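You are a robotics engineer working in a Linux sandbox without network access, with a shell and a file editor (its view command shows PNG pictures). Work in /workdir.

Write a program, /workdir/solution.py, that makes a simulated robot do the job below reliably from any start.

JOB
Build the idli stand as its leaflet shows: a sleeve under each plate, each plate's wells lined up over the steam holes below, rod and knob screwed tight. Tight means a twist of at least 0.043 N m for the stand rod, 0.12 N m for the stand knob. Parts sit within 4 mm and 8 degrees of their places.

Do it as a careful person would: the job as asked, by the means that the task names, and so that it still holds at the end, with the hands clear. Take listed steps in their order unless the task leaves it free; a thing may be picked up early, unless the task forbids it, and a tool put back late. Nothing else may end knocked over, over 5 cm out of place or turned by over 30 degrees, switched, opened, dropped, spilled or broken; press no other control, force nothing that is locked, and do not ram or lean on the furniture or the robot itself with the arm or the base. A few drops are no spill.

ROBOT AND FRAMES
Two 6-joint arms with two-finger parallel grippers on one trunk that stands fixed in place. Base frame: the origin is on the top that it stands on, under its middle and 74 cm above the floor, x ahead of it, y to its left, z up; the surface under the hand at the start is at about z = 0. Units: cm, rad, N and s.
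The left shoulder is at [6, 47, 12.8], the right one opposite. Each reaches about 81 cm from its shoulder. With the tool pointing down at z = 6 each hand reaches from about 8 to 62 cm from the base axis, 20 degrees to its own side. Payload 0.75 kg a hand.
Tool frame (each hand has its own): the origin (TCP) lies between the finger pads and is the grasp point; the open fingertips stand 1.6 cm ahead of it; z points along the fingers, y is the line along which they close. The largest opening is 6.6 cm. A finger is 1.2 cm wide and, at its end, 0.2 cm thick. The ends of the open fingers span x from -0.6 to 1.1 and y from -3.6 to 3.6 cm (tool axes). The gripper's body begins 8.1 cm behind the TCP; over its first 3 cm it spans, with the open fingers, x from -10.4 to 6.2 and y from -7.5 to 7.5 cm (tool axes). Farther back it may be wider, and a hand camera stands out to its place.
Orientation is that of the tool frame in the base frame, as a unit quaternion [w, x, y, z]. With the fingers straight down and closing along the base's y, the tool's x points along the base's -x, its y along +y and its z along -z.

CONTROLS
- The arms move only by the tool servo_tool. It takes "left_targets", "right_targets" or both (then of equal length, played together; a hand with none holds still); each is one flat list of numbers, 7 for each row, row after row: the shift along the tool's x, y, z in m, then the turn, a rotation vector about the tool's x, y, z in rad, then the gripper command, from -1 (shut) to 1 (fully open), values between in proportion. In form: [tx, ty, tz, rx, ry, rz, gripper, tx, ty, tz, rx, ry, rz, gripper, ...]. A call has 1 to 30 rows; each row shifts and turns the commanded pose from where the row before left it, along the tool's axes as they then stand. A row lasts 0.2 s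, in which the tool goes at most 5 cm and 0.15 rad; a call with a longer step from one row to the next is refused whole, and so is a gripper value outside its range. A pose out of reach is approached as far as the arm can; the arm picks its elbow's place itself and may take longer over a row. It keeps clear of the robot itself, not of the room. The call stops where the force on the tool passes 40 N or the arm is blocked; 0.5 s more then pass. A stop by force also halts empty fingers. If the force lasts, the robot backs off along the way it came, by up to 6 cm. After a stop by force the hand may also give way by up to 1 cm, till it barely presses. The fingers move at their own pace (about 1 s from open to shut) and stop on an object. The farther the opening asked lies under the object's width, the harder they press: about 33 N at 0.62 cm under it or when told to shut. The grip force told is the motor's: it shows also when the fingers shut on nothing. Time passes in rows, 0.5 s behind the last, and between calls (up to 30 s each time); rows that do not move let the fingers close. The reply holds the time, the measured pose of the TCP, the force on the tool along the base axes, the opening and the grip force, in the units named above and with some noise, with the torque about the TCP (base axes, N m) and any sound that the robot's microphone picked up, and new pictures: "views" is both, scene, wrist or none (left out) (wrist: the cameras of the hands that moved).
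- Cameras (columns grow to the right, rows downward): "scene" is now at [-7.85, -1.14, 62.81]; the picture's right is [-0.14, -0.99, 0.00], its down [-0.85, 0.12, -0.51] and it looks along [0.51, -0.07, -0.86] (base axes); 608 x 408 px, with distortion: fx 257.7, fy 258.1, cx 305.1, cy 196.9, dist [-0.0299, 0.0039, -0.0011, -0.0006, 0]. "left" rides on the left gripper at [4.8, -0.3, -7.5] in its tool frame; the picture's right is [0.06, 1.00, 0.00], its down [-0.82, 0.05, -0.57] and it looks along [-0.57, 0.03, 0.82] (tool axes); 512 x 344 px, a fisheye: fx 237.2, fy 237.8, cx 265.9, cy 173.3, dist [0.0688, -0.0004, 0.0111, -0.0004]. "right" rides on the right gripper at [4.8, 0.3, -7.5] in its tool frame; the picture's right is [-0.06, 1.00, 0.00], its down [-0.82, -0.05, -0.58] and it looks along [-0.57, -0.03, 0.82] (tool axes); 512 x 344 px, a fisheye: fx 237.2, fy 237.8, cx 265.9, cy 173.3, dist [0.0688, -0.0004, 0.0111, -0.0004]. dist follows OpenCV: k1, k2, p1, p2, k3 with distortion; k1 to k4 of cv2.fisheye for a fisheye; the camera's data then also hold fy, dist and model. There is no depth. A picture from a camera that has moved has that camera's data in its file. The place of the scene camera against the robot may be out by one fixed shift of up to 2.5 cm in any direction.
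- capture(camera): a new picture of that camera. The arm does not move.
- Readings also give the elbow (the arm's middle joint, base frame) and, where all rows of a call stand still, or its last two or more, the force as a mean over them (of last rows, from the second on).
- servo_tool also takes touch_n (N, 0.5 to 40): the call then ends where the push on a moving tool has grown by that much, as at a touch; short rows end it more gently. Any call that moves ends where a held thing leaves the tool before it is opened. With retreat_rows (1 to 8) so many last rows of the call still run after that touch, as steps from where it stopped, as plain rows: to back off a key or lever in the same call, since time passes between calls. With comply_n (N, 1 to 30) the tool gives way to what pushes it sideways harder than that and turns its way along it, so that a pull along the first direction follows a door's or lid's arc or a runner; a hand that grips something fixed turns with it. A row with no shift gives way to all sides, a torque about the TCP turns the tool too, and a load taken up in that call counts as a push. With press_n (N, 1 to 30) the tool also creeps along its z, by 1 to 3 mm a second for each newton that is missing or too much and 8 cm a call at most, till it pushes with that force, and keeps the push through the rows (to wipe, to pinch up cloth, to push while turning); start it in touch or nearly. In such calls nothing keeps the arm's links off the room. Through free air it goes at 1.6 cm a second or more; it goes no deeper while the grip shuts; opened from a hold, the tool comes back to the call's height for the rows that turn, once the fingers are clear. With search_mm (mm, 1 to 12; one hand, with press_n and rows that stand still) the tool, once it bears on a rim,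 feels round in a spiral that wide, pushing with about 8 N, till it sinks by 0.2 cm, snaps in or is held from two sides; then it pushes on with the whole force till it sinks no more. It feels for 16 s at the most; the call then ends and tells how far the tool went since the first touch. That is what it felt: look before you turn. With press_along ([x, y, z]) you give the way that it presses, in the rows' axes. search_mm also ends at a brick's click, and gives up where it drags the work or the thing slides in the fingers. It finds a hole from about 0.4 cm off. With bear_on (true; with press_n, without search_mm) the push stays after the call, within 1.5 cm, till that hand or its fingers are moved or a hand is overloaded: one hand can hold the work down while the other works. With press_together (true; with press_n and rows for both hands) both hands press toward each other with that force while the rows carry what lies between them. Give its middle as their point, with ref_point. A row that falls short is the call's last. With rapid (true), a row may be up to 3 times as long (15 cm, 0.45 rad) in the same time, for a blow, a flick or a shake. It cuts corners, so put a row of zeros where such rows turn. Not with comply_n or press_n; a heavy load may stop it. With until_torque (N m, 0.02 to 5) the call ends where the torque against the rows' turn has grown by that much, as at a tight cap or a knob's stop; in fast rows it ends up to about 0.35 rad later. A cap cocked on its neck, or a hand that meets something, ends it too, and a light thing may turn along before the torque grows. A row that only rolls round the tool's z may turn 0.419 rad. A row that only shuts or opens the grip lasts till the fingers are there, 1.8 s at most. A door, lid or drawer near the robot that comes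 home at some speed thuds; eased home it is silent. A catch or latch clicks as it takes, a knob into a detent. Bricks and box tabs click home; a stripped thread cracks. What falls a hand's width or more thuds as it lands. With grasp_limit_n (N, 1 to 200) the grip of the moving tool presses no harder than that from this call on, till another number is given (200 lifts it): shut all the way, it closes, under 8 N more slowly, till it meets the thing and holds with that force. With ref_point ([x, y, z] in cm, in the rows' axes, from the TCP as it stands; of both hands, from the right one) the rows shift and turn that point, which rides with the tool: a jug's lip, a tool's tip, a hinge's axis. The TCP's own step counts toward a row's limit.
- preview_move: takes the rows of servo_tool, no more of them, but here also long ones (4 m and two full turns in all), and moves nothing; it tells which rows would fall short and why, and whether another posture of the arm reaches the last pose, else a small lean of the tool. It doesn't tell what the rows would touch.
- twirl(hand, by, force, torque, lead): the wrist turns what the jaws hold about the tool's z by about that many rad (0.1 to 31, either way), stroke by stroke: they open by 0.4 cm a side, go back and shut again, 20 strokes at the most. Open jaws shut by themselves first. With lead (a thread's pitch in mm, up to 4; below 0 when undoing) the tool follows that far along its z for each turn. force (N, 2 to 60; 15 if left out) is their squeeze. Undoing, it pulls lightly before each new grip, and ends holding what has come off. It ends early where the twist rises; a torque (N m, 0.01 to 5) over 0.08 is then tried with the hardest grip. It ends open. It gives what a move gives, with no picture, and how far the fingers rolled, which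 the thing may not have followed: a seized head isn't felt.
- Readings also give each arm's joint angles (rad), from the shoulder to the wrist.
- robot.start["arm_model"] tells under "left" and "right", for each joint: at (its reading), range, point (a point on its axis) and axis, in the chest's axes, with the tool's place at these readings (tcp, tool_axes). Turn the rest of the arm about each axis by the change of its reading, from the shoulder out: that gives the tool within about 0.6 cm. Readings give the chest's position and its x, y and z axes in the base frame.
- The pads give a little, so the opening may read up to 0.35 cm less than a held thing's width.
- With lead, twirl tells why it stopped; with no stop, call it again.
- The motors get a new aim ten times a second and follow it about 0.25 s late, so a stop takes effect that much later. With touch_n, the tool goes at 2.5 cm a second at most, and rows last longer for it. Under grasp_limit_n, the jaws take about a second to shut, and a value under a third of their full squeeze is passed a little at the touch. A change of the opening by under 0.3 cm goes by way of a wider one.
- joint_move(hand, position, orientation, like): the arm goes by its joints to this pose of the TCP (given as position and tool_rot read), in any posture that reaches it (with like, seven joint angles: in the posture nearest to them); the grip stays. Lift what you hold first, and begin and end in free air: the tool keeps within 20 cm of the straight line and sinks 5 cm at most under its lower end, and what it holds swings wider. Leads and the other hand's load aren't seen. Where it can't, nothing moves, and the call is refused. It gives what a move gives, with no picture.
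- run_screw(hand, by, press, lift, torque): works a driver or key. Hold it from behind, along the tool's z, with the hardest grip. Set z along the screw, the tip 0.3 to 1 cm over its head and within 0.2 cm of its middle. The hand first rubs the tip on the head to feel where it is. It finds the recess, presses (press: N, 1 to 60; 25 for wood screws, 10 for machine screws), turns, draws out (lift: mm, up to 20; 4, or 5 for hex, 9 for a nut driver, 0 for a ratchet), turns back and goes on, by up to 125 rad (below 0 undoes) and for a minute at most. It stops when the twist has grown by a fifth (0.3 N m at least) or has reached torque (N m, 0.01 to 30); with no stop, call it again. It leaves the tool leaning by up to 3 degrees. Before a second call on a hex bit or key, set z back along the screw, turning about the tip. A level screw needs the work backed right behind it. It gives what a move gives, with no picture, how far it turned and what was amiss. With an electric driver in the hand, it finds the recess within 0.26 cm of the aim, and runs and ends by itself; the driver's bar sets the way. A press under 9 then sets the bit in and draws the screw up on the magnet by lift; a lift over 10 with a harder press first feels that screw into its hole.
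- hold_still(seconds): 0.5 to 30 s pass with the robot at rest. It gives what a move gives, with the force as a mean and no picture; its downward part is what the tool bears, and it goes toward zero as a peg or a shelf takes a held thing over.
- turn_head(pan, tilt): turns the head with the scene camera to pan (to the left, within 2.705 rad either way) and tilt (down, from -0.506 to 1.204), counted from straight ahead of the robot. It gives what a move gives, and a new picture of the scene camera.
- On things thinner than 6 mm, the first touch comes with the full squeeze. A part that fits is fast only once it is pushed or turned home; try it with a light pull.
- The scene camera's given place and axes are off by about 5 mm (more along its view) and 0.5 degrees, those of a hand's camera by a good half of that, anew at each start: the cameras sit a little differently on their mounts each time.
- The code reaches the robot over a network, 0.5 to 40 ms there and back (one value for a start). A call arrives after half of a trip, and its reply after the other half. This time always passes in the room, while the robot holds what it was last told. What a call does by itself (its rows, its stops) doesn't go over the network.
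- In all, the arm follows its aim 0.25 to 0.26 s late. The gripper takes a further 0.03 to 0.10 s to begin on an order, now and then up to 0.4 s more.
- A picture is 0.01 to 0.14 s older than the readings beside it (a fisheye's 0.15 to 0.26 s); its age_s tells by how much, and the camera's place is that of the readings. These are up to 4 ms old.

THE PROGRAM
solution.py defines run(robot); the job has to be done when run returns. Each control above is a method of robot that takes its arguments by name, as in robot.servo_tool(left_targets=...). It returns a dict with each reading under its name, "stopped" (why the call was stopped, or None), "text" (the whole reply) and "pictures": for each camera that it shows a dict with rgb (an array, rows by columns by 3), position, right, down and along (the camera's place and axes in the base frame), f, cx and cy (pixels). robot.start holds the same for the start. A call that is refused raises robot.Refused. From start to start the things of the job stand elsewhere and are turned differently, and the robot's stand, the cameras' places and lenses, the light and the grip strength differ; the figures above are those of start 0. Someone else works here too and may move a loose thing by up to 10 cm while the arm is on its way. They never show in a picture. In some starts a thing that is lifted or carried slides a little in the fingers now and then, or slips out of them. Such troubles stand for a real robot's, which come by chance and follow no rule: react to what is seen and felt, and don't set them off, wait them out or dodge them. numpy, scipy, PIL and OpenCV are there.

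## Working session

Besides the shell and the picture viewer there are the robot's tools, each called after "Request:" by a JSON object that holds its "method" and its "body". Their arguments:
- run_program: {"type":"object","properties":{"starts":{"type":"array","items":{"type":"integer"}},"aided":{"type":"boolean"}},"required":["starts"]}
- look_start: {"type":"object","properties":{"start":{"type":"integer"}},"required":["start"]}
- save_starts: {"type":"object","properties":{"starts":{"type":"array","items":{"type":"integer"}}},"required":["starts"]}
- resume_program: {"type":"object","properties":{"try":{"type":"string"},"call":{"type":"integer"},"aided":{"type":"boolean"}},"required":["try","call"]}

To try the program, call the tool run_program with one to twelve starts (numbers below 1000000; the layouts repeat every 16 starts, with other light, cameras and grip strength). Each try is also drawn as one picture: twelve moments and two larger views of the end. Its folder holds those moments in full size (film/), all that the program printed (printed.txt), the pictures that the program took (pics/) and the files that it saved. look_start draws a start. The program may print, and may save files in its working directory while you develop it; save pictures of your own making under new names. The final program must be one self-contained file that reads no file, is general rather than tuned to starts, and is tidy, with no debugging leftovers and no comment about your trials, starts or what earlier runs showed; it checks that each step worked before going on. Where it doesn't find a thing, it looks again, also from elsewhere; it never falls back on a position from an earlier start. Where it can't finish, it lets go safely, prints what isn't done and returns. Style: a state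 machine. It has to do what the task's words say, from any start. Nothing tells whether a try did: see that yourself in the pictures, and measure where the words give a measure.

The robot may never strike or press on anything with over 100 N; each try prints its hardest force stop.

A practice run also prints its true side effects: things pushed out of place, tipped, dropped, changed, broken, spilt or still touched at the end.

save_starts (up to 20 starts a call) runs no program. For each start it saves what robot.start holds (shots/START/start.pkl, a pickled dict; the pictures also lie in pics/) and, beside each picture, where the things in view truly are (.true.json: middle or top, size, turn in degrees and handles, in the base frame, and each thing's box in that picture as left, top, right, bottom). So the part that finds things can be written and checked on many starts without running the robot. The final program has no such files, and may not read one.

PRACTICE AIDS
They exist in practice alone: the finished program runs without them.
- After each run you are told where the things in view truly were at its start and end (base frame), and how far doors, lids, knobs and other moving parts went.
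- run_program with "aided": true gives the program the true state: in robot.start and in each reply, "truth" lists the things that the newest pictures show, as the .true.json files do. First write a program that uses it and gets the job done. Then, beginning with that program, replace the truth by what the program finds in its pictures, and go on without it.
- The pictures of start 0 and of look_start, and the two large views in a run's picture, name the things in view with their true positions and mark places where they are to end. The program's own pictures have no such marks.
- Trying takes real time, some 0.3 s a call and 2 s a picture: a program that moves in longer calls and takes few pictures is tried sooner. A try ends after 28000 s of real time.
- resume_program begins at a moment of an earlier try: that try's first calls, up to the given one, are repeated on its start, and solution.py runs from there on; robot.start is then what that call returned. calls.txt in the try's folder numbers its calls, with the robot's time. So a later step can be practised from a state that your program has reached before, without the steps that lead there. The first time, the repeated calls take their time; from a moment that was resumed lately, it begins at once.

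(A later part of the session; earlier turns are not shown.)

```bash
cd /workdir && cat src/65_plans.py src/60_arm.py
```

```text
# -------------------------------------------------------------------------------------- plans

AZIMUTHS = np.arange(24) * 15 * DEG
PAD, PINCH, TIP = np.array([[0.3, 0, 0.3], [-0.1, 0, 1.65], [1.0, 0, 1.6]])   # points of the fingers
SIGHT = unit(np.array([0, -0.25, 1]))                                        # a ray that clears them


@dataclass
class Handling:
    """How a kind of part is taken and fitted."""
    opening: float           # of the fingers as they come
    width: float             # what they read as they hold it
    release: float           # their opening as they let go
    height: float            # of the grip on the part
    tilts: tuple             # of the tool in degrees, the best first
    rim: float = 0.0         # radius of the wall by which it is pinched, if it is
    mouth: float = 0.0       # height of the lower end of its hole
    entered: float = 0.5     # how far the rod must be in that hole to be sure of it
    falls: tuple = (0.0,)    # how far above its seat it may be let go


HANDLING = {
    "rod": Handling(4.0, 0.7, 3.5, 15.0, (12, 16, 8, 20)),
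    "sleeve": Handling(4.2, 1.95, 3.6, 1.9, (35, 45, 25), falls=(0.8, 1.6, 2.4, 3.2, 4, 4.8, 5.6, 6.4, 7.2, 8)),
    "knob": Handling(5.0, 2.7, 4.6, 2.45, (30, 20, 40), entered=0.35),
    "plate": Handling(2.0, 0.0, 1.6, 1.55, (30, 20, 40), PLATE_RADIUS - PLATE_WALL / 2, 1.2),
    "foot": Handling(2.0, 0.0, 1.6, 0.45, (35, 25, 45), FOOT_RADIUS - FOOT_WALL / 2),
}
LYING_TILTS = (-25, -15, -35, 0, 35, 45)
END_OVER_END = pose(SLEEVE_HEIGHT * Z, about(0, np.pi))


def pointing(azimuths, tilts):
    """Tool poses, by azimuth and tilt, whose fingers lean from straight down toward the azimuth."""
    return pose(axes=about(2, np.asarray(azimuths)[..., None]) @ about(1, -np.array(tilts) * DEG) @ DOWN)


def placed(tools, point, place):
    """The tool poses shifted so that a point of the tool lies at a place."""
    return shifted(tools, place - carry(tools, point))


def backed_off(tools):
    """From where the camera looks at what the fingers are to take."""
    return raised(tools @ pose(-6 * Z), 2)


def grips(part):
    """The tool poses in which a part can be held, and a cost for each.  The rim of a plate has
    twelve flats, and pinched in the middle of one it does not swing."""
    way = HANDLING[part.kind]
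    if part.upright:
        azimuths = AZIMUTHS[1::2] + heading(part.pose[:, 0]) if part.kind == "plate" else AZIMUTHS
        tools, place = pointing(azimuths, way.tilts), carry(part.pose, way.height * Z)
    else:
        tools = pointing(heading(part.pose[:, 2]) + np.array([0, np.pi]), LYING_TILTS)
        place = carry(part.pose, (SLEEVE_HEIGHT / 2 if part.kind == "sleeve" else way.height) * Z)
    if way.rim:
        tools = np.array([placed(tools, PINCH + side * way.rim * Y, place) for side in (-1, 1)])
        tools = raised(tools, place[2] - carry(tools, TIP)[..., 2])
    else:
        tools = placed(tools, PAD, place)
        lowest = np.minimum(carry(tools, TIP), carry(tools, PINCH))[..., 2] - part.bottom
        tools = shifted(tools, tools[..., :3, 2] * (np.maximum(0.25 - lowest, 0) / tools[..., 2, 2])[..., None])
    liking = np.broadcast_to(0.6 * np.arange(tools.shape[-3]), tools.shape[:-2])
    return tools.reshape(-1, 4, 4), liking.ravel()


def same_grip(part, grip):
    """The grip on a part, as it lies now, that is most like an earlier one."""
    tools, _ = grips(part)
    return tools[norm(nudge_of(inverse(grip) @ tools) * [30, 30, 30, 1, 1, 1], axis=1).argmin()]


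def grip_costs(arm, part, things):
    """The grips on a part that an arm can look at, take and lift it from, and their costs."""
    tools, cost = grips(part)
    room = Room(arm, [thing for thing in things if thing is not part], HANDLING[part.kind].opening)
    stages = np.array([tools, raised(tools, 3), raised(tools, 7), backed_off(tools)])
    cost = cost + room.cost(stages, 0.3).max(0) + room.detour(tools)
    cost += 3 * ~room.sees(stages[-1], part.middle[None], 3)
    return tools[np.isfinite(cost)], cost[np.isfinite(cost)]


def ways_up(part, holds):
    """The holds, and for a sleeve that was found lying also the same holds with its ends swapped."""
    return np.array([holds, holds @ END_OVER_END] if part.kind == "sleeve" and not part.upright else [holds])


def fit_costs(arm, kind, holds, seats, entry, things):
    """For each hold on a part and each of its possible seats: the cost of bringing it there from
    the height at which it enters, and how far above the seat it has to be let go."""
    way = HANDLING[kind]
    above = entry - seats[0, 2, 3]
    heights = np.unique([*np.minimum(way.falls, max(above, way.falls[0])), above / 2, above, above + 3.5])[::-1]
    heights = heights[heights >= way.falls[0]]
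    tools = raised(seats[:, None] @ inverse(holds)[:, None, None], heights)
    costs = Room(arm, things, way.release).cost(tools, 0.3)
    passed = np.isfinite(costs).cumprod(-1).astype(bool)
    fall = np.where(passed, heights, np.inf).min(-1)
    cost = np.where(passed, costs, 0).sum(-1) / np.maximum(passed.sum(-1), 1) + 0.6 * np.minimum(fall, 99)
    return np.where(fall <= min(way.falls[-1], max(above, way.falls[0])), cost, np.inf), fall


def vantages(arm, things, points, distance, tilts, size, least=1.5):
    """Tool poses from which an arm's camera looks at the first of these points, and their costs."""
    room, turned = Room(arm, things, arm.span, arm.load), pointing(AZIMUTHS, tilts)
    tools = np.array([placed(turned, carry(arm.model.mount, (distance + 3 * step) * SIGHT), points[0])
                      for step in range(3)])
    cost = room.cost(tools, least) + room.detour(tools) + 0.5 * np.arange(len(tilts)) + np.arange(3)[:, None, None]
    return tools.reshape(-1, 4, 4), np.where(room.sees(tools, points, size), cost, np.inf).ravel()


def viewpoints(arm, things, tool, points, size):
    """Poses near a tool pose, and turned much like it, from which the camera sees the points, and their costs."""
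    room, steps = Room(arm, things, arm.opening if arm.load else arm.span, arm.load), np.arange(-14, 15, 2)
    moves = np.array(list(itertools.product(steps, steps, (-2, 1, 4), (0, -20, 20, -40, 40))))
    tools = pose(tool[:3, 3] + moves[:, :3], about(2, moves[:, 3] * DEG) @ tool[:3, :3])
    shown = room.sees(tools, points, size)
    tools, moves = tools[shown], moves[shown]
    rays = carry(tools, arm.model.mount[:3, 3]) - points[0]
    return tools, (room.cost(tools, 1.3) + 0.2 * norm(moves[:, :3], axis=1) + 0.06 * abs(moves[:, 3])
                   + 0.3 * norm(rays, axis=1) + 8 * np.maximum(unit(rays)[:, 2] - 0.65, 0))


def cheapest(choices, cost, what):
    if not np.isfinite(cost).any():
        raise Trouble(f"there is no way to {what}")
    return choices[np.argmin(cost)]


def sides(arm, tools, cost, point):
    """Up to four tool poses that look at a point from different sides, the best two first."""
    rays = unit(carry(tools, arm.model.mount[:3, 3]) - point)
    narrow = 5 / np.sqrt(np.maximum(1 - (rays @ rays.T) ** 2, 1e-9))
    total = cost[:, None] + cost + narrow
    if not (total < 100).any():
        raise Trouble("there is no way to look from two sides")
    order = sorted(np.unravel_index(total.argmin(), total.shape),
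                   key=lambda index: sweep(arm.joints, arm.model.joints_for(tools[index])))
    for _ in range(2):
        price = cost + narrow[order].max(0)
        order += [price.argmin()] if price.min() < 100 else []
    return tools[order]


def intersect(guess, *fits):
    """The point that agrees best with a guess and with two matches, and by how much it misses
    their rays.  A match is surest to the side and vague along its ray."""
    points = [fit.pose[:3, 3] for fit in fits]
    rays = [unit(point - fit.view.eye) for point, fit in zip(points, fits)]
    weights = [np.diag([1.0, 1.0, 4.0])]
    for ray in rays:
        aside = unit(np.cross(ray, Z))
        axes = np.array([aside / 0.04, np.cross(aside, ray) / 0.08, ray / 0.6])
        weights.append(axes.T @ axes)
    best = np.linalg.solve(sum(weights), sum(weight @ point for weight, point in zip(weights, [guess, *points])))
    miss = max(norm(np.cross(best - point, ray)) for point, ray in zip(points, rays))
    return best, miss if norm(np.cross(*rays)) > 0.25 else np.inf


def pinpoint(guess, fits, what):
    """The place of a shape from matches in pictures, which are taken till two of them agree."""
    good = []
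    for count, fit in enumerate(itertools.islice(fits, 4)):
        if fit.quality > 0.45 and fit.shown > 0.5:
            place, miss = min((intersect(guess, earlier, fit) for earlier in good),
                              key=lambda crossing: crossing[1], default=(guess, np.inf))
            if miss < 0.03 + 0.05 * count:
                return place
            good.append(fit)
        elif count and not good:
            break
    raise Trouble(f"{what} is not where it was")


# --------------------------------------------------------------------------------------- arms

class Rig:
    """The robot with its latest readings."""

    def __init__(self, robot):
        self.robot, self.reading = robot, robot.start
        self.calibration = Calibration()
        self.arms = [Arm(self, side) for side in SHOULDER]

    def call(self, control, **arguments):
        try:
            reply = getattr(self.robot, control)(**arguments)
        except self.robot.Refused as refusal:
            raise Trouble(f"{control} was refused: {refusal}") from refusal
        if "left_position" in reply:
            self.reading = reply
        return reply

    def scene_view(self):
        view = View(self.call("capture", camera="scene")["pictures"]["scene"])
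        view.pose = self.calibration.scene_pose(view.told)
        return view


class Arm:
    """Moves one arm.  A path is a list of joint readings that the arm is to pass."""

    PLAY, PLAY_PER_TORQUE = np.array([3, 2, 2, 3, 4, 3]) * 1e-3, 2.2e-3

    def __init__(self, rig, side):
        self.rig, self.side = rig, side
        self.aim = self.told            # the commanded pose, seen from the shoulder
        self.bias = np.zeros(6)         # lead of the command over a joint that friction does not hold
        self.span = FULL_OPENING        # the commanded opening
        self.load = None                # what the fingers hold, posed in the tool's frame

    def read(self, name):
        return self.rig.reading[f"{self.side}_{name}"]

    @property
    def other(self):
        return next(arm for arm in self.rig.arms if arm is not self)

    @property
    def told(self):
        return pose(self.read("position") - SHOULDER[self.side],
                    Rotation.from_quat(np.roll(self.read("tool_rot"), -1)).as_matrix())

    @property
    def joints(self):
        return solve_chain(self.told)

    @property
    def model(self):
        return self.rig.calibration.models[self.side]

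    @property
    def tool(self):
        return self.model.tool(self.joints)

    @property
    def opening(self):
        return self.read("grip_width")

    def run_rows(self, steps, **options):
        """Runs nudges of the commanded pose, one to a row; tells whether the torque stopped them."""
        grip = np.full((len(steps), 1), 2 * self.span / FULL_OPENING - 1)
        rows = np.hstack([steps[:, 3:] / 100, steps[:, :3], grip])
        for first in range(0, len(rows), 30):
            targets = {f"{self.side}_targets": rows[first:first + 30].ravel().tolist()}
            reply = self.rig.call("servo_tool", **targets, **options)
            stop = reply["stopped"] or next((key for key in reply if "out of reach" in key), None)
            if stop:
                self.aim, self.bias = self.told, np.zeros(6)
                if "until_torque" in options and "torque" in stop:
                    return True
                if "left the tool" in stop:
                    self.load = None
                raise Trouble(f"the {self.side} arm stopped: {stop}")
            for step in steps[first:first + 30]:
                self.aim = self.aim @ nudge(step)
        return False

    def view(self, exact):
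        """Takes a picture with the arm's camera; for an exact one the arm first comes to rest."""
        if exact:
            self.run_rows(np.zeros((1, 6)), views="wrist")
        reply = self.rig.reading if exact else self.rig.call("capture", camera=self.side)
        view = View(reply["pictures"][self.side])
        view.arm, view.joints = self.side, self.joints
        view.pose = self.model.camera(view.joints)
        for hull in finger_hulls(self.opening):
            view.cover(carry(inverse(self.model.mount), hull))
        return view

    def set_opening(self, span, force=200, then=np.zeros((0, 6))):
        self.span = span
        self.run_rows(np.vstack([np.zeros(6), then]), grasp_limit_n=force)

    def rest(self):
        """Takes the lead off the command, so that no other joint creeps while the wrist rolls."""
        self.run_rows(np.array(split(nudge_of(inverse(self.aim) @ chain(self.joints + self.bias)[2]))))

    def follow(self, path, speed, free=True):
        """Runs along a path at so many cm a second and eases into its end.  Friction makes each
        joint trail its command, so the command leads by as much; moves in free air teach the rest."""
        path = np.vstack([self.joints, path])
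        fine = np.vstack([np.linspace(a, b, 12, endpoint=False) for a, b in zip(path, path[1:])] + [path[-1]])
        tools = chain(fine)[2]
        steps = nudge_of(inverse(tools[:-1]) @ tools[1:])
        cost = np.max([norm(steps[:, 3:], axis=1) / (0.2 * speed), abs(np.diff(fine, axis=0)).max(1) / 0.2,
                       norm(steps[:, :3], axis=1) / min(0.13, 0.012 * speed)], 0)
        spent = np.r_[0, np.cumsum(cost + 1e-9)]
        pace = np.ones(int(spent[-1] + 2.1))
        pace[-2:] = 0.65, 0.25
        marks = np.r_[0, np.cumsum(pace) / pace.sum() * spent[-1]]
        rows = np.stack([np.interp(marks, spent, column) for column in fine.T], 1)
        lead = np.sign(np.diff(rows, axis=0)) * (self.PLAY + self.PLAY_PER_TORQUE * abs(weight_on(rows[1:])))
        moving, commanded = np.ptp(rows, axis=0) > 0.0005, solve_chain(self.aim)
        aims = chain(np.where(moving | np.isnan(commanded), rows[1:] + self.bias + lead, commanded))[2]
        steps = nudge_of(inverse(np.concatenate([[self.aim], aims[:-1]])) @ aims)
        self.run_rows(np.vstack([split(step) for step in steps]))
        if free:
            self.bias = self.bias + 0.6 * np.clip(path[-1] - self.joints, -0.02, 0.02) * moving

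    def slide(self, goal, speed=8.0, free=True):
        """Goes along a straight line to a true pose."""
        start = self.tool
        way = turn_of(goal[:3, :3] @ start[:3, :3].T)
        count = int(max(norm(goal[:3, 3] - start[:3, 3]) / 1.5, norm(way) / 0.1)) + 1
        share = np.linspace(0, 1, count + 1)[1:, None]
        path = self.model.joints_for(pose(start[:3, 3] + share * (goal[:3, 3] - start[:3, 3]),
                                          turn(share * way) @ start[:3, :3]))
        if np.isnan(path).any():
            raise Trouble("a pose is out of reach")
        self.follow(path, speed, free)

    def home_in(self, goal, point, tolerance, heights=(1.1, 0)):
        """Comes down over a pose in short steps, and again while a point of the tool ends beside its place."""
        for _ in range(4):
            for height in heights:
                self.slide(raised(goal, height), 6)
            if apart(carry(self.tool, point), carry(goal, point)) < tolerance:
                return
            heights, tolerance = (2.3, 1.0, 0), 1.25 * tolerance

    def travel(self, goal, things, margin=2.5):
        """Goes round the things to a true pose."""
        joints = self.model.joints_for(goal)
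        if np.isnan(joints).any():
            raise Trouble("a pose is out of reach")
        if sweep(self.joints, joints) > 1:
            room = Room(self, things, max(self.span, self.opening), self.load)
            for posture in room.route(joints, margin):
                self.follow([posture], 23)


def rolling(angle, advance=0.0, rate=0.41):
    """Nudges that turn the tool about its z, by so many rad a row."""
    count = int(abs(angle) / rate) + 1
    return np.tile(np.r_[0, 0, angle, 0, 0, advance] / count, (count, 1))


def split(step):
    """A nudge as so many equal ones as the robot's limits for a row call for."""
    parts = int(max(norm(step[:3]) / 0.145, norm(step[3:]) / 4.8)) + 1
    return [np.r_[step[:3], turn(-step[:3] * part / parts) @ step[3:]] / parts for part in range(parts)]
```

```bash
cd /workdir && cat src/40_parts.py src/42_things.py src/45_finding.py
```

```text
# ----------------------------------------------------------------------- the shapes of things
# Each part's frame lies in the middle of its underside, with z up along its hole.

PLATE_RADIUS, PLATE_HEIGHT, PLATE_FLOOR, PLATE_WALL, PLATE_HOLE = 6.98, 2.4, 1.52, 0.27, 0.505
WELL_OFFSET, WELL_RADIUS, WELL_STEP = 3.85, 2.55, 120 * DEG
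WELLS = [WELL_OFFSET * level(i * WELL_STEP) + PLATE_FLOOR * Z for i in range(3)]
FOOT_RADIUS, FOOT_RIM, FOOT_FLOOR, FOOT_WALL = 5.8, 1.13, 0.38, 0.3
BOSS_RADIUS, BOSS_TOP, BOSS_HOLE = 1.32, 1.8, 0.36
SLEEVE_RADIUS, SLEEVE_HEIGHT, SLEEVE_HOLE = 1.1, 2.8, 0.4
ROD_RADIUS, ROD_LENGTH, THREAD_RADIUS, TIP_LENGTH, STUB_LENGTH = 0.4, 21.1, 0.3, 1.2, 1.2
KNOB_RADIUS, KNOB_HEIGHT, KNOB_BRIM, KNOB_CROWN, NECK_RADIUS, NECK_HEIGHT = 1.44, 3.2, 2.86, 1.06, 0.81, 1.76
BOARD, SOCKET, SOCKET_RADIUS, SOCKET_TOP = np.array([9.25, 4.2, 1.0]), np.array([-7.1, 0, 0]), 1.25, 4.0
PEGS, PEG_RADIUS, PEG_TOP = list(itertools.product((-2.8, 2.2, 7.2), (-2.4, 2.4))), 0.35, 2.2
LEAFLET_WIDTH, LEAFLET_LENGTH, LEAFLET_LEAN = 42.0, 31.5, 29 * DEG


def plate_outline(eye):
    floor = np.vstack([circle(well, WELL_RADIUS, 40, BRIGHT) for well in WELLS]
                      + [circle(PLATE_FLOOR * Z, PLATE_HOLE, 12, DARK)])
    return np.vstack([floor[behind(eye, floor, PLATE_HEIGHT, PLATE_RADIUS - PLATE_WALL - 0.2)],
                      far_arc(eye, PLATE_HEIGHT, PLATE_RADIUS, 36, BRIGHT, 2.8)])


def boss_outline(eye):
    return np.vstack([circle(BOSS_TOP * Z, BOSS_RADIUS, 24, EITHER), circle(BOSS_TOP * Z, BOSS_HOLE, 12, DARK),
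                      limbs(eye, BOSS_RADIUS, FOOT_FLOOR + 0.2, BOSS_TOP - 0.2, 4, EITHER),
                      near_arc(eye, FOOT_FLOOR, BOSS_RADIUS, 8, EITHER)])


def foot_outline(eye):
    return np.vstack([circle(FOOT_RIM * Z, FOOT_RADIUS, 72, BRIGHT), boss_outline(eye)])


def sleeve_outline(eye):
    outline = [barrel(eye, SLEEVE_RADIUS, 0, SLEEVE_HEIGHT, 10, EITHER)]
    end = np.clip(eye[2], 0, SLEEVE_HEIGHT)
    if abs(eye[2] - end) > 0.15 * norm(eye):
        outline += [near_arc(eye, end, SLEEVE_RADIUS, 10, EITHER), circle(end * Z, SLEEVE_HOLE, 14, DARK)]
    return np.vstack(outline)


def sleeve_side(eye):
    """The half of a sleeve's side that faces the eye."""
    ends = [near_arc(eye, height, SLEEVE_RADIUS - 0.1, 10, BRIGHT, 2.2) for height in (0, SLEEVE_HEIGHT)]
    ends[0][:, 6:9], ends[1][:, 6:9] = -Z, Z
    return np.vstack([limbs(eye, SLEEVE_RADIUS - 0.1, 0.2, SLEEVE_HEIGHT - 0.2, 10, BRIGHT), *ends])


def knob_outline(eye):
    steep = eye[2] - KNOB_HEIGHT > np.hypot(*eye[:2])
    top = far_arc(eye, *((KNOB_BRIM, KNOB_RADIUS) if steep else (KNOB_HEIGHT, KNOB_CROWN)), 10, DARK, 1.8)
    chin = near_arc(eye, NECK_HEIGHT, KNOB_RADIUS, 14, DARK, 2.8)
    top[:, 8], chin[:, 8] = 1, -1
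    neck = barrel(eye, NECK_RADIUS, 0, NECK_HEIGHT, 8, DARK)
    neck = neck[(neck[:, 2] < NECK_HEIGHT) & ~behind(eye, neck, NECK_HEIGHT, KNOB_RADIUS + 0.15)]
    if len(neck):
        chin = chin[abs(chin[:, :3] @ level(heading(eye) + np.pi / 2)) > NECK_RADIUS]
    return np.vstack([limbs(eye, KNOB_RADIUS, NECK_HEIGHT + 0.1, KNOB_BRIM - 0.1, 5, DARK), top, chin, neck,
                      near_arc(eye, KNOB_HEIGHT, KNOB_CROWN, 6, BRIGHT, 2.0)])


def stub_outline(eye, shaft=2.5):
    """The upper end of the rod with so much of its shaft; the frame lies in its top."""
    return np.vstack([far_arc(eye, -0.02, THREAD_RADIUS - 0.06, 12, EITHER),
                      near_arc(eye, -0.06, THREAD_RADIUS - 0.04, 6, EITHER, 1.8),
                      limbs(eye, THREAD_RADIUS, -0.85, -0.15, 8, EITHER),
                      near_arc(eye, -STUB_LENGTH - 0.05, ROD_RADIUS, 5 * (shaft > 0), EITHER),
                      limbs(eye, ROD_RADIUS, -STUB_LENGTH - shaft, -STUB_LENGTH - 0.1, int(4 * shaft), EITHER)])


def tip_outline(eye, shaft=10.0):
    """The lower end of the rod with so much of its shaft."""
    return np.vstack([limbs(eye, THREAD_RADIUS, 0.1, TIP_LENGTH - 0.35, 6, EITHER),
                      near_arc(eye, 0.03, THREAD_RADIUS - 0.02, 8, EITHER),
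                      near_arc(eye, TIP_LENGTH, ROD_RADIUS - 0.02, 5, EITHER),
                      limbs(eye, ROD_RADIUS, TIP_LENGTH + 0.1, TIP_LENGTH + shaft, int(4 * shaft), EITHER)])


def board_outline(eye):
    corners = [BOARD * (i, j, 1) for i, j in ((1, 1), (-1, 1), (-1, -1), (1, -1))]
    return np.vstack([line(a, b, unit((a + b) * (1, 1, 0)), int(2 * norm(b - a)), BRIGHT)
                      for a, b in zip(corners, corners[1:] + corners[:1])])


def socket_outline(eye):
    return np.vstack([barrel(eye, SOCKET_RADIUS, BOARD[2], SOCKET_TOP, 10, EITHER),
                      near_arc(eye, SOCKET_TOP, SOCKET_RADIUS, 10, BRIGHT)])


def leaflet_outline(eye):
    left, up = LEAFLET_WIDTH / 2 * Y + 0.3 * Z, 0.7 * LEAFLET_LENGTH * about(1, LEAFLET_LEAN) @ Z
    right = left * (1, -1, 1)
    return np.vstack([line(left, right, -Z, 40, BRIGHT), line(left, left + up, Y, 20, BRIGHT),
                      line(right, right + up, -Y, 20, BRIGHT)])


OUTLINES = {"foot": foot_outline, "rod": tip_outline, "sleeve": sleeve_outline, "plate": plate_outline,
            "knob": knob_outline}


def finger_outline(opening):
    """The edges of the fingertips that the hand's camera sees, in the tool's frame."""
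    edges = []
    for side in (-1, 1):
        y = opening / 2 - 0.01
        edges += [line((-0.101, side * (y + 0.014), 1.4), (-1.56, side * (y + 0.35), -3.4), -X, 20, DARK),
                  line((0.11, side * y, 1.6), (0.76, side * y, 1.6), Z, 8, DARK),
                  line((1.017, side * (y + 0.19), 1.3), (1.701, side * (y + 1.06), -1.6), X, 14, DARK)]
    return np.vstack(edges)


def finger_hulls(opening):
    """Convex bodies, in the tool's frame, that together cover the fingers in the hand's picture."""
    hulls = []
    for side in (-1, 1):
        def section(z, back, front, inner, outer):
            return [(x, side * (opening / 2 + y), z) for x in (back, front) for y in (inner, outer)]
        tip, waist = section(1.6, -0.05, 0.95, 0, 0.2), section(-2.0, -1.15, 1.85, 0.2, 1.6)
        root = section(-6.9, -2.6, 3.2, 0.5, 4.4)
        hulls += [np.array(tip + waist), np.array(waist + root)]
    return hulls


# A solid is an upright box whose sides are pushed out by a radius: middle (3), half size (3), radius.

def cylinder(radius, low, high, x=0.0, y=0.0):
    return [x, y, (low + high) / 2, 0, 0, (high - low) / 2, radius]


def box(low, high):
    return [*(np.add(low, high) / 2), *(np.subtract(high, low) / 2), 0]


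def surface(solid):
    """Points whose hull is the solid."""
    core = np.array(list(itertools.product(np.linspace(-1, 1, 7), repeat=3))) * solid[3:6]
    ring = solid[6] * level(np.arange(16 if solid[6] else 1) * np.pi / 8)
    return (np.unique(core, axis=0)[:, None] + ring + solid[:3]).reshape(-1, 3)


BODIES = {
    "plate": [cylinder(PLATE_RADIUS, 0, PLATE_HEIGHT)],
    "sleeve": [cylinder(SLEEVE_RADIUS, 0, SLEEVE_HEIGHT)],
    "knob": [cylinder(KNOB_RADIUS, 0, KNOB_HEIGHT)],
    "foot": [cylinder(FOOT_RADIUS, 0, FOOT_RIM), cylinder(BOSS_RADIUS, 0, BOSS_TOP)],
    "rod": [cylinder(ROD_RADIUS, 0, ROD_LENGTH)],
    "holder": [box(BOARD * (-1, -1, 0), BOARD), cylinder(SOCKET_RADIUS, 0, SOCKET_TOP, *SOCKET[:2])]
              + [cylinder(PEG_RADIUS, 0, PEG_TOP, *peg) for peg in PEGS],
    "leaflet": [box((0, -LEAFLET_WIDTH / 2, 0), (6, LEAFLET_WIDTH / 2, LEAFLET_LENGTH))],
    "wall": [box((0, -200, -20), (40, 200, 200))],
    "mast": [cylinder(5.1, 0, 3.4), cylinder(4.4, 0, 6.5), cylinder(3.6, 0, 11)],
    "pole": [cylinder(3.2, 10 * i, 10 * i + 10, 0.8 - 1.6 * i) for i in range(1, 7)],
    "turning hand": [cylinder(9, 26, 30), cylinder(13, 29, 46)],
    "pedestal": [cylinder(11, 0, 7), cylinder(7, 0, 19)],
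}


@dataclass(eq=False)
class Thing:
    kind: str
    pose: np.ndarray
    failures: int = 0

    @property
    def body(self):
        return np.array(BODIES[self.kind])

    @property
    def place(self):
        return self.pose[:3, 3]

    @property
    def middle(self):
        return carry(self.pose, self.body[0, :3])

    @property
    def radius(self):
        return self.body[0, 6]

    @property
    def bottom(self):
        return self.place[2] if self.upright else self.middle[2] - self.radius

    @property
    def upright(self):
        return self.pose[2, 2] > 0.9


# ------------------------------------------------------------------------------ finding things

def summed(values, weights):
    return cv2.filter2D(values.astype(np.float32), -1, weights.astype(np.float32), borderType=cv2.BORDER_CONSTANT)


def likeness(picture, known, template, mask):
    """Normalised correlation of a template, centred on each point, over the known points only."""
    picture = (picture - picture[known].mean()) * known
    count = np.maximum(summed(known, mask), 1)
    mean, level_of = summed(picture, mask) / count, summed(known, template * mask) / count
    joint = summed(picture, template * mask) / count - mean * level_of
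    spread = np.maximum(summed(picture ** 2, mask) / count - mean ** 2, 0) + 100
    own = np.maximum(summed(known, template ** 2 * mask) / count - level_of ** 2, 0) + 0.01
    return joint / np.sqrt(spread * own) * np.minimum(1, count / mask.sum() / 0.7)


def peaks(score, least, spacing, most):
    """Rows and columns of the highest points of a map that lie some pixels apart."""
    score = score.astype(np.float32)
    for _ in range(most):
        row, column = np.unravel_index(score.argmax(), score.shape)
        if score[row, column] < least:
            return
        yield row, column
        cv2.circle(score, (int(column), int(row)), int(spacing), -1.0, -1)


def grid_over(area, step):
    return np.arange(area[0], area[1], step), np.arange(area[2], area[3], step)


def find_plates(view, area, rough=False, height=0.0):
    """The plates that lie at a height within an area (x from, x to, y from, y to)."""
    step = 0.4
    xs, ys = grid_over(area, step)
    picture, known = view.plan(view.smooth[..., 0], xs, ys, height + PLATE_FLOOR)
    if known.sum() < 500:
        return []
    u, v = np.meshgrid(*[np.arange(-20, 21) * step] * 2, indexing="ij")
    yaws, maps = np.arange(0, WELL_STEP, 10 * DEG), []
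    for yaw in yaws:
        wells = np.min([np.hypot(u - w[0], v - w[1]) for w in WELLS @ about(2, yaw).T], 0) < WELL_RADIUS
        template = np.maximum(wells, 0.25 * (np.hypot(u, v) < PLATE_RADIUS))
        maps.append(likeness(picture, known, template, np.hypot(u, v) < 7.6))
    found, tilt = [], (4 if rough else 1) * DEG
    for row, column in peaks(np.max(maps, 0), 0.55, 9 / step, 8):
        guess = standing(xs[row], ys[column], height, yaws[np.argmax([m[row, column] for m in maps])])
        slack = [tilt, tilt, 8 * DEG, 1, 1, 1.5 if rough else 0.3]
        fit = match(view, plate_outline, guess, slack, (8, 5, 3, 2, 1.5, 1.5))
        if fit.quality > 0.6 and fit.shown > 0.5:
            found.append(fit)
    return found


def around(place, reach):
    return place[0] - reach, place[0] + reach, place[1] - reach, place[1] + reach


def grey_spots(view, area, radius, height, least):
    """Places where a grey disc of this radius seems to lie at this height, with colour round it."""
    step = radius / 5
    xs, ys = grid_over(area, step)
    grey, known = view.plan(view.grey, xs, ys, height)
    beyond = [(line - eye) * height / (view.eye[2] - height) + line for line, eye in zip((xs, ys), view.eye)]
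    known &= np.outer(*[(far > line[0] + 1) & (far < line[-1] - 1) for far, line in zip(beyond, (xs, ys))])
    off = np.hypot(*np.meshgrid(*[np.arange(-9, 10) / 5] * 2))
    means = []
    for mask in (off < 0.95, (off > 1.25) & (off < 1.8)):
        count = summed(known, mask)
        means.append(summed(grey * known, mask) / np.maximum(count, 0.6 * mask.sum()))
    score = np.where(known & (count > 0.3 * mask.sum()), means[0] - means[1], 0)
    return [np.array([xs[row], ys[column], height]) for row, column in peaks(score, least, 10, 20)]


def find_foot(view, area):
    fits = [seek(view, foot_outline, standing(*place[:2]), upright_within(0.7, 0.2))
            for place in grey_spots(view, area, FOOT_RADIUS, FOOT_RIM, 0.5)]
    return max((fit for fit in fits if fit.quality > 0.45 and fit.shown > 0.5),
               key=lambda fit: fit.quality, default=None)


def may_rest(holder, place, floor, doubt):
    """Whether a small part at this place can rest on the table (floor 0) or else on the board."""
    beyond = (abs(carry(inverse(holder.pose), place)[:2]) - BOARD[:2]).max() if holder else np.inf
    return beyond < doubt if floor else beyond > SLEEVE_RADIUS - doubt


# The ways in which small parts rest: kind, radius and height of its grey spot, and its poses.
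LYING = [standing(0, 0, 0, yaw) @ pose((-SLEEVE_HEIGHT / 2, 0, SLEEVE_RADIUS), about(1, np.pi / 2))
         for yaw in np.arange(0, np.pi, 30 * DEG)]
RESTS = [("sleeve", SLEEVE_RADIUS, SLEEVE_HEIGHT, [np.eye(4)]), ("knob", 1.8, 2.2, [np.eye(4)]),
         ("sleeve", 1.5, 1.3, LYING)]


def rate(view, clear, kind, guess, face):
    """Matches a small part that rests on a level top and whose grey face lies so high above
    that.  Returns a mark up to 1, the kind and the match."""
    if guess[2, 2] < 0.5:
        fit = seek(clear.greyed(), sleeve_side, guess, [10 * DEG, 0.3 * DEG, 0.3 * DEG, 0.15, 0.35, 0.35], 0)
        eye = inverse(fit.local)[:3, 3]
        return 0.72 * scores(fit.view, sleeve_side(eye), fit.pose, max(1.5, 80 / norm(eye))), kind, fit
    fit = seek(view, OUTLINES[kind], guess, upright_within(0.45, 0.15), 0)
    grey = sample(view.grey, view.project(carry(fit.pose, circle(face * Z, 0.65, 8, EITHER)[:, :3]))).mean()
    return fit.quality * min(fit.shown + 0.2, 1) * min(grey + 0.4, 1), kind, fit


def find_small_parts(view, area, others, holder):
    """The sleeves and knobs that lie between the other things, each as its kind and its match."""
    clear, rated, found = view.without(others), [], []
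    for kind, radius, height, poses in RESTS:
        for spot, floor in itertools.product(grey_spots(clear, area, radius, height, 0.3), (0, BOARD[2])):
            place = spot + (view.eye - spot) * floor / (view.eye[2] - height)
            for rest in poses if may_rest(holder, place, floor, 0.9) else ():
                mark, _, fit = rate(view, clear, kind, standing(*place[:2], floor) @ rest, height)
                rated.append((mark - 0.2 * (not may_rest(holder, carry(fit.pose, 1.4 * Z), floor, 0.35)), kind, fit))
    for mark, kind, fit in sorted(rated, key=lambda entry: -entry[0]):
        sight = carry(fit.local, 1.5 * Z)
        if mark > 0.55 and all(norm(np.cross(sight, unit(carry(other.local, 1.5 * Z)))) > 1.9 for _, other in found):
            found.append((kind, fit))
    return found


def find_fingers(picture, arm):
    """The pose of the tool in its camera."""
    view, outline = View(picture), finger_outline(arm.opening)
    view.pose = CAMERA_MOUNT[arm.side]
    guesses = pose(list(itertools.product(np.linspace(-0.8, 0.8, 11), repeat=3)))
    return match(view, lambda eye: outline, guesses[scores(view, outline, guesses, 2).argmax()], [0.005] * 3 + [0.5] * 3)


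def find_holder(view, area):
    xs, ys = grid_over(area, 0.4)
    wood, known = view.plan(view.wood, xs, ys, BOARD[2])
    count, labels, stats, _ = cv2.connectedComponentsWithStats(((wood > 0.5) & known).astype(np.uint8))
    if count < 2 or stats[1:, cv2.CC_STAT_AREA].max() * 0.4 ** 2 < 2 * BOARD.prod():
        return None
    rows, columns = np.nonzero(labels == 1 + stats[1:, cv2.CC_STAT_AREA].argmax())
    points = np.stack([xs[rows], ys[columns]], 1)
    yaw = heading(np.linalg.eigh(np.cov(points.T))[1][:, 1])
    fit = match(view, board_outline, standing(*points.mean(0), 0, yaw), [0.1 * DEG, 0.1 * DEG, 5 * DEG, 1, 1, 0.1])
    ends = [fit.pose @ standing(0, 0, 0, spin) for spin in (0, np.pi)]
    sockets = [end @ pose(SOCKET) for end in ends]
    marks = [scores(view, socket_outline(carry(inverse(socket), view.eye)), socket) for socket in sockets]
    return Thing("holder", ends[int(np.argmax(marks))]) if fit.quality > 0.4 else None


def find_leaflet(view, area):
    xs, ys = grid_over(area, 1.0)
    guesses = standing(xs[:, None, None], ys[:, None], 0, np.arange(-12, 13, 3) * DEG).reshape(-1, 4, 4)
    guess = guesses[scores(view, leaflet_outline(X)[::2], guesses, 2.5).argmax()]
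    fit = match(view, leaflet_outline, guess, [0.1 * DEG, 1 * DEG, 3 * DEG, 1, 1, 0.1])
    return Thing("leaflet", fit.pose @ pose(axes=about(1, LEAFLET_LEAN))) if fit.quality > 0.4 else None


def find_table(view):
    """The area that the table takes up."""
    xs, ys = grid_over((-15, 100, -100, 100), 0.5)
    blue, known = view.plan(view.blue, xs, ys, 0.0)
    top = cv2.morphologyEx(((blue > 0.5) & known).astype(np.uint8), cv2.MORPH_OPEN, np.ones((5, 5))) > 0
    rows, columns = xs[top.sum(1) > 30], ys[top.sum(0) > 30]
    return (rows.min() + 2, rows.max(), columns.min(), columns.max()) if len(rows) and len(columns) else None
```

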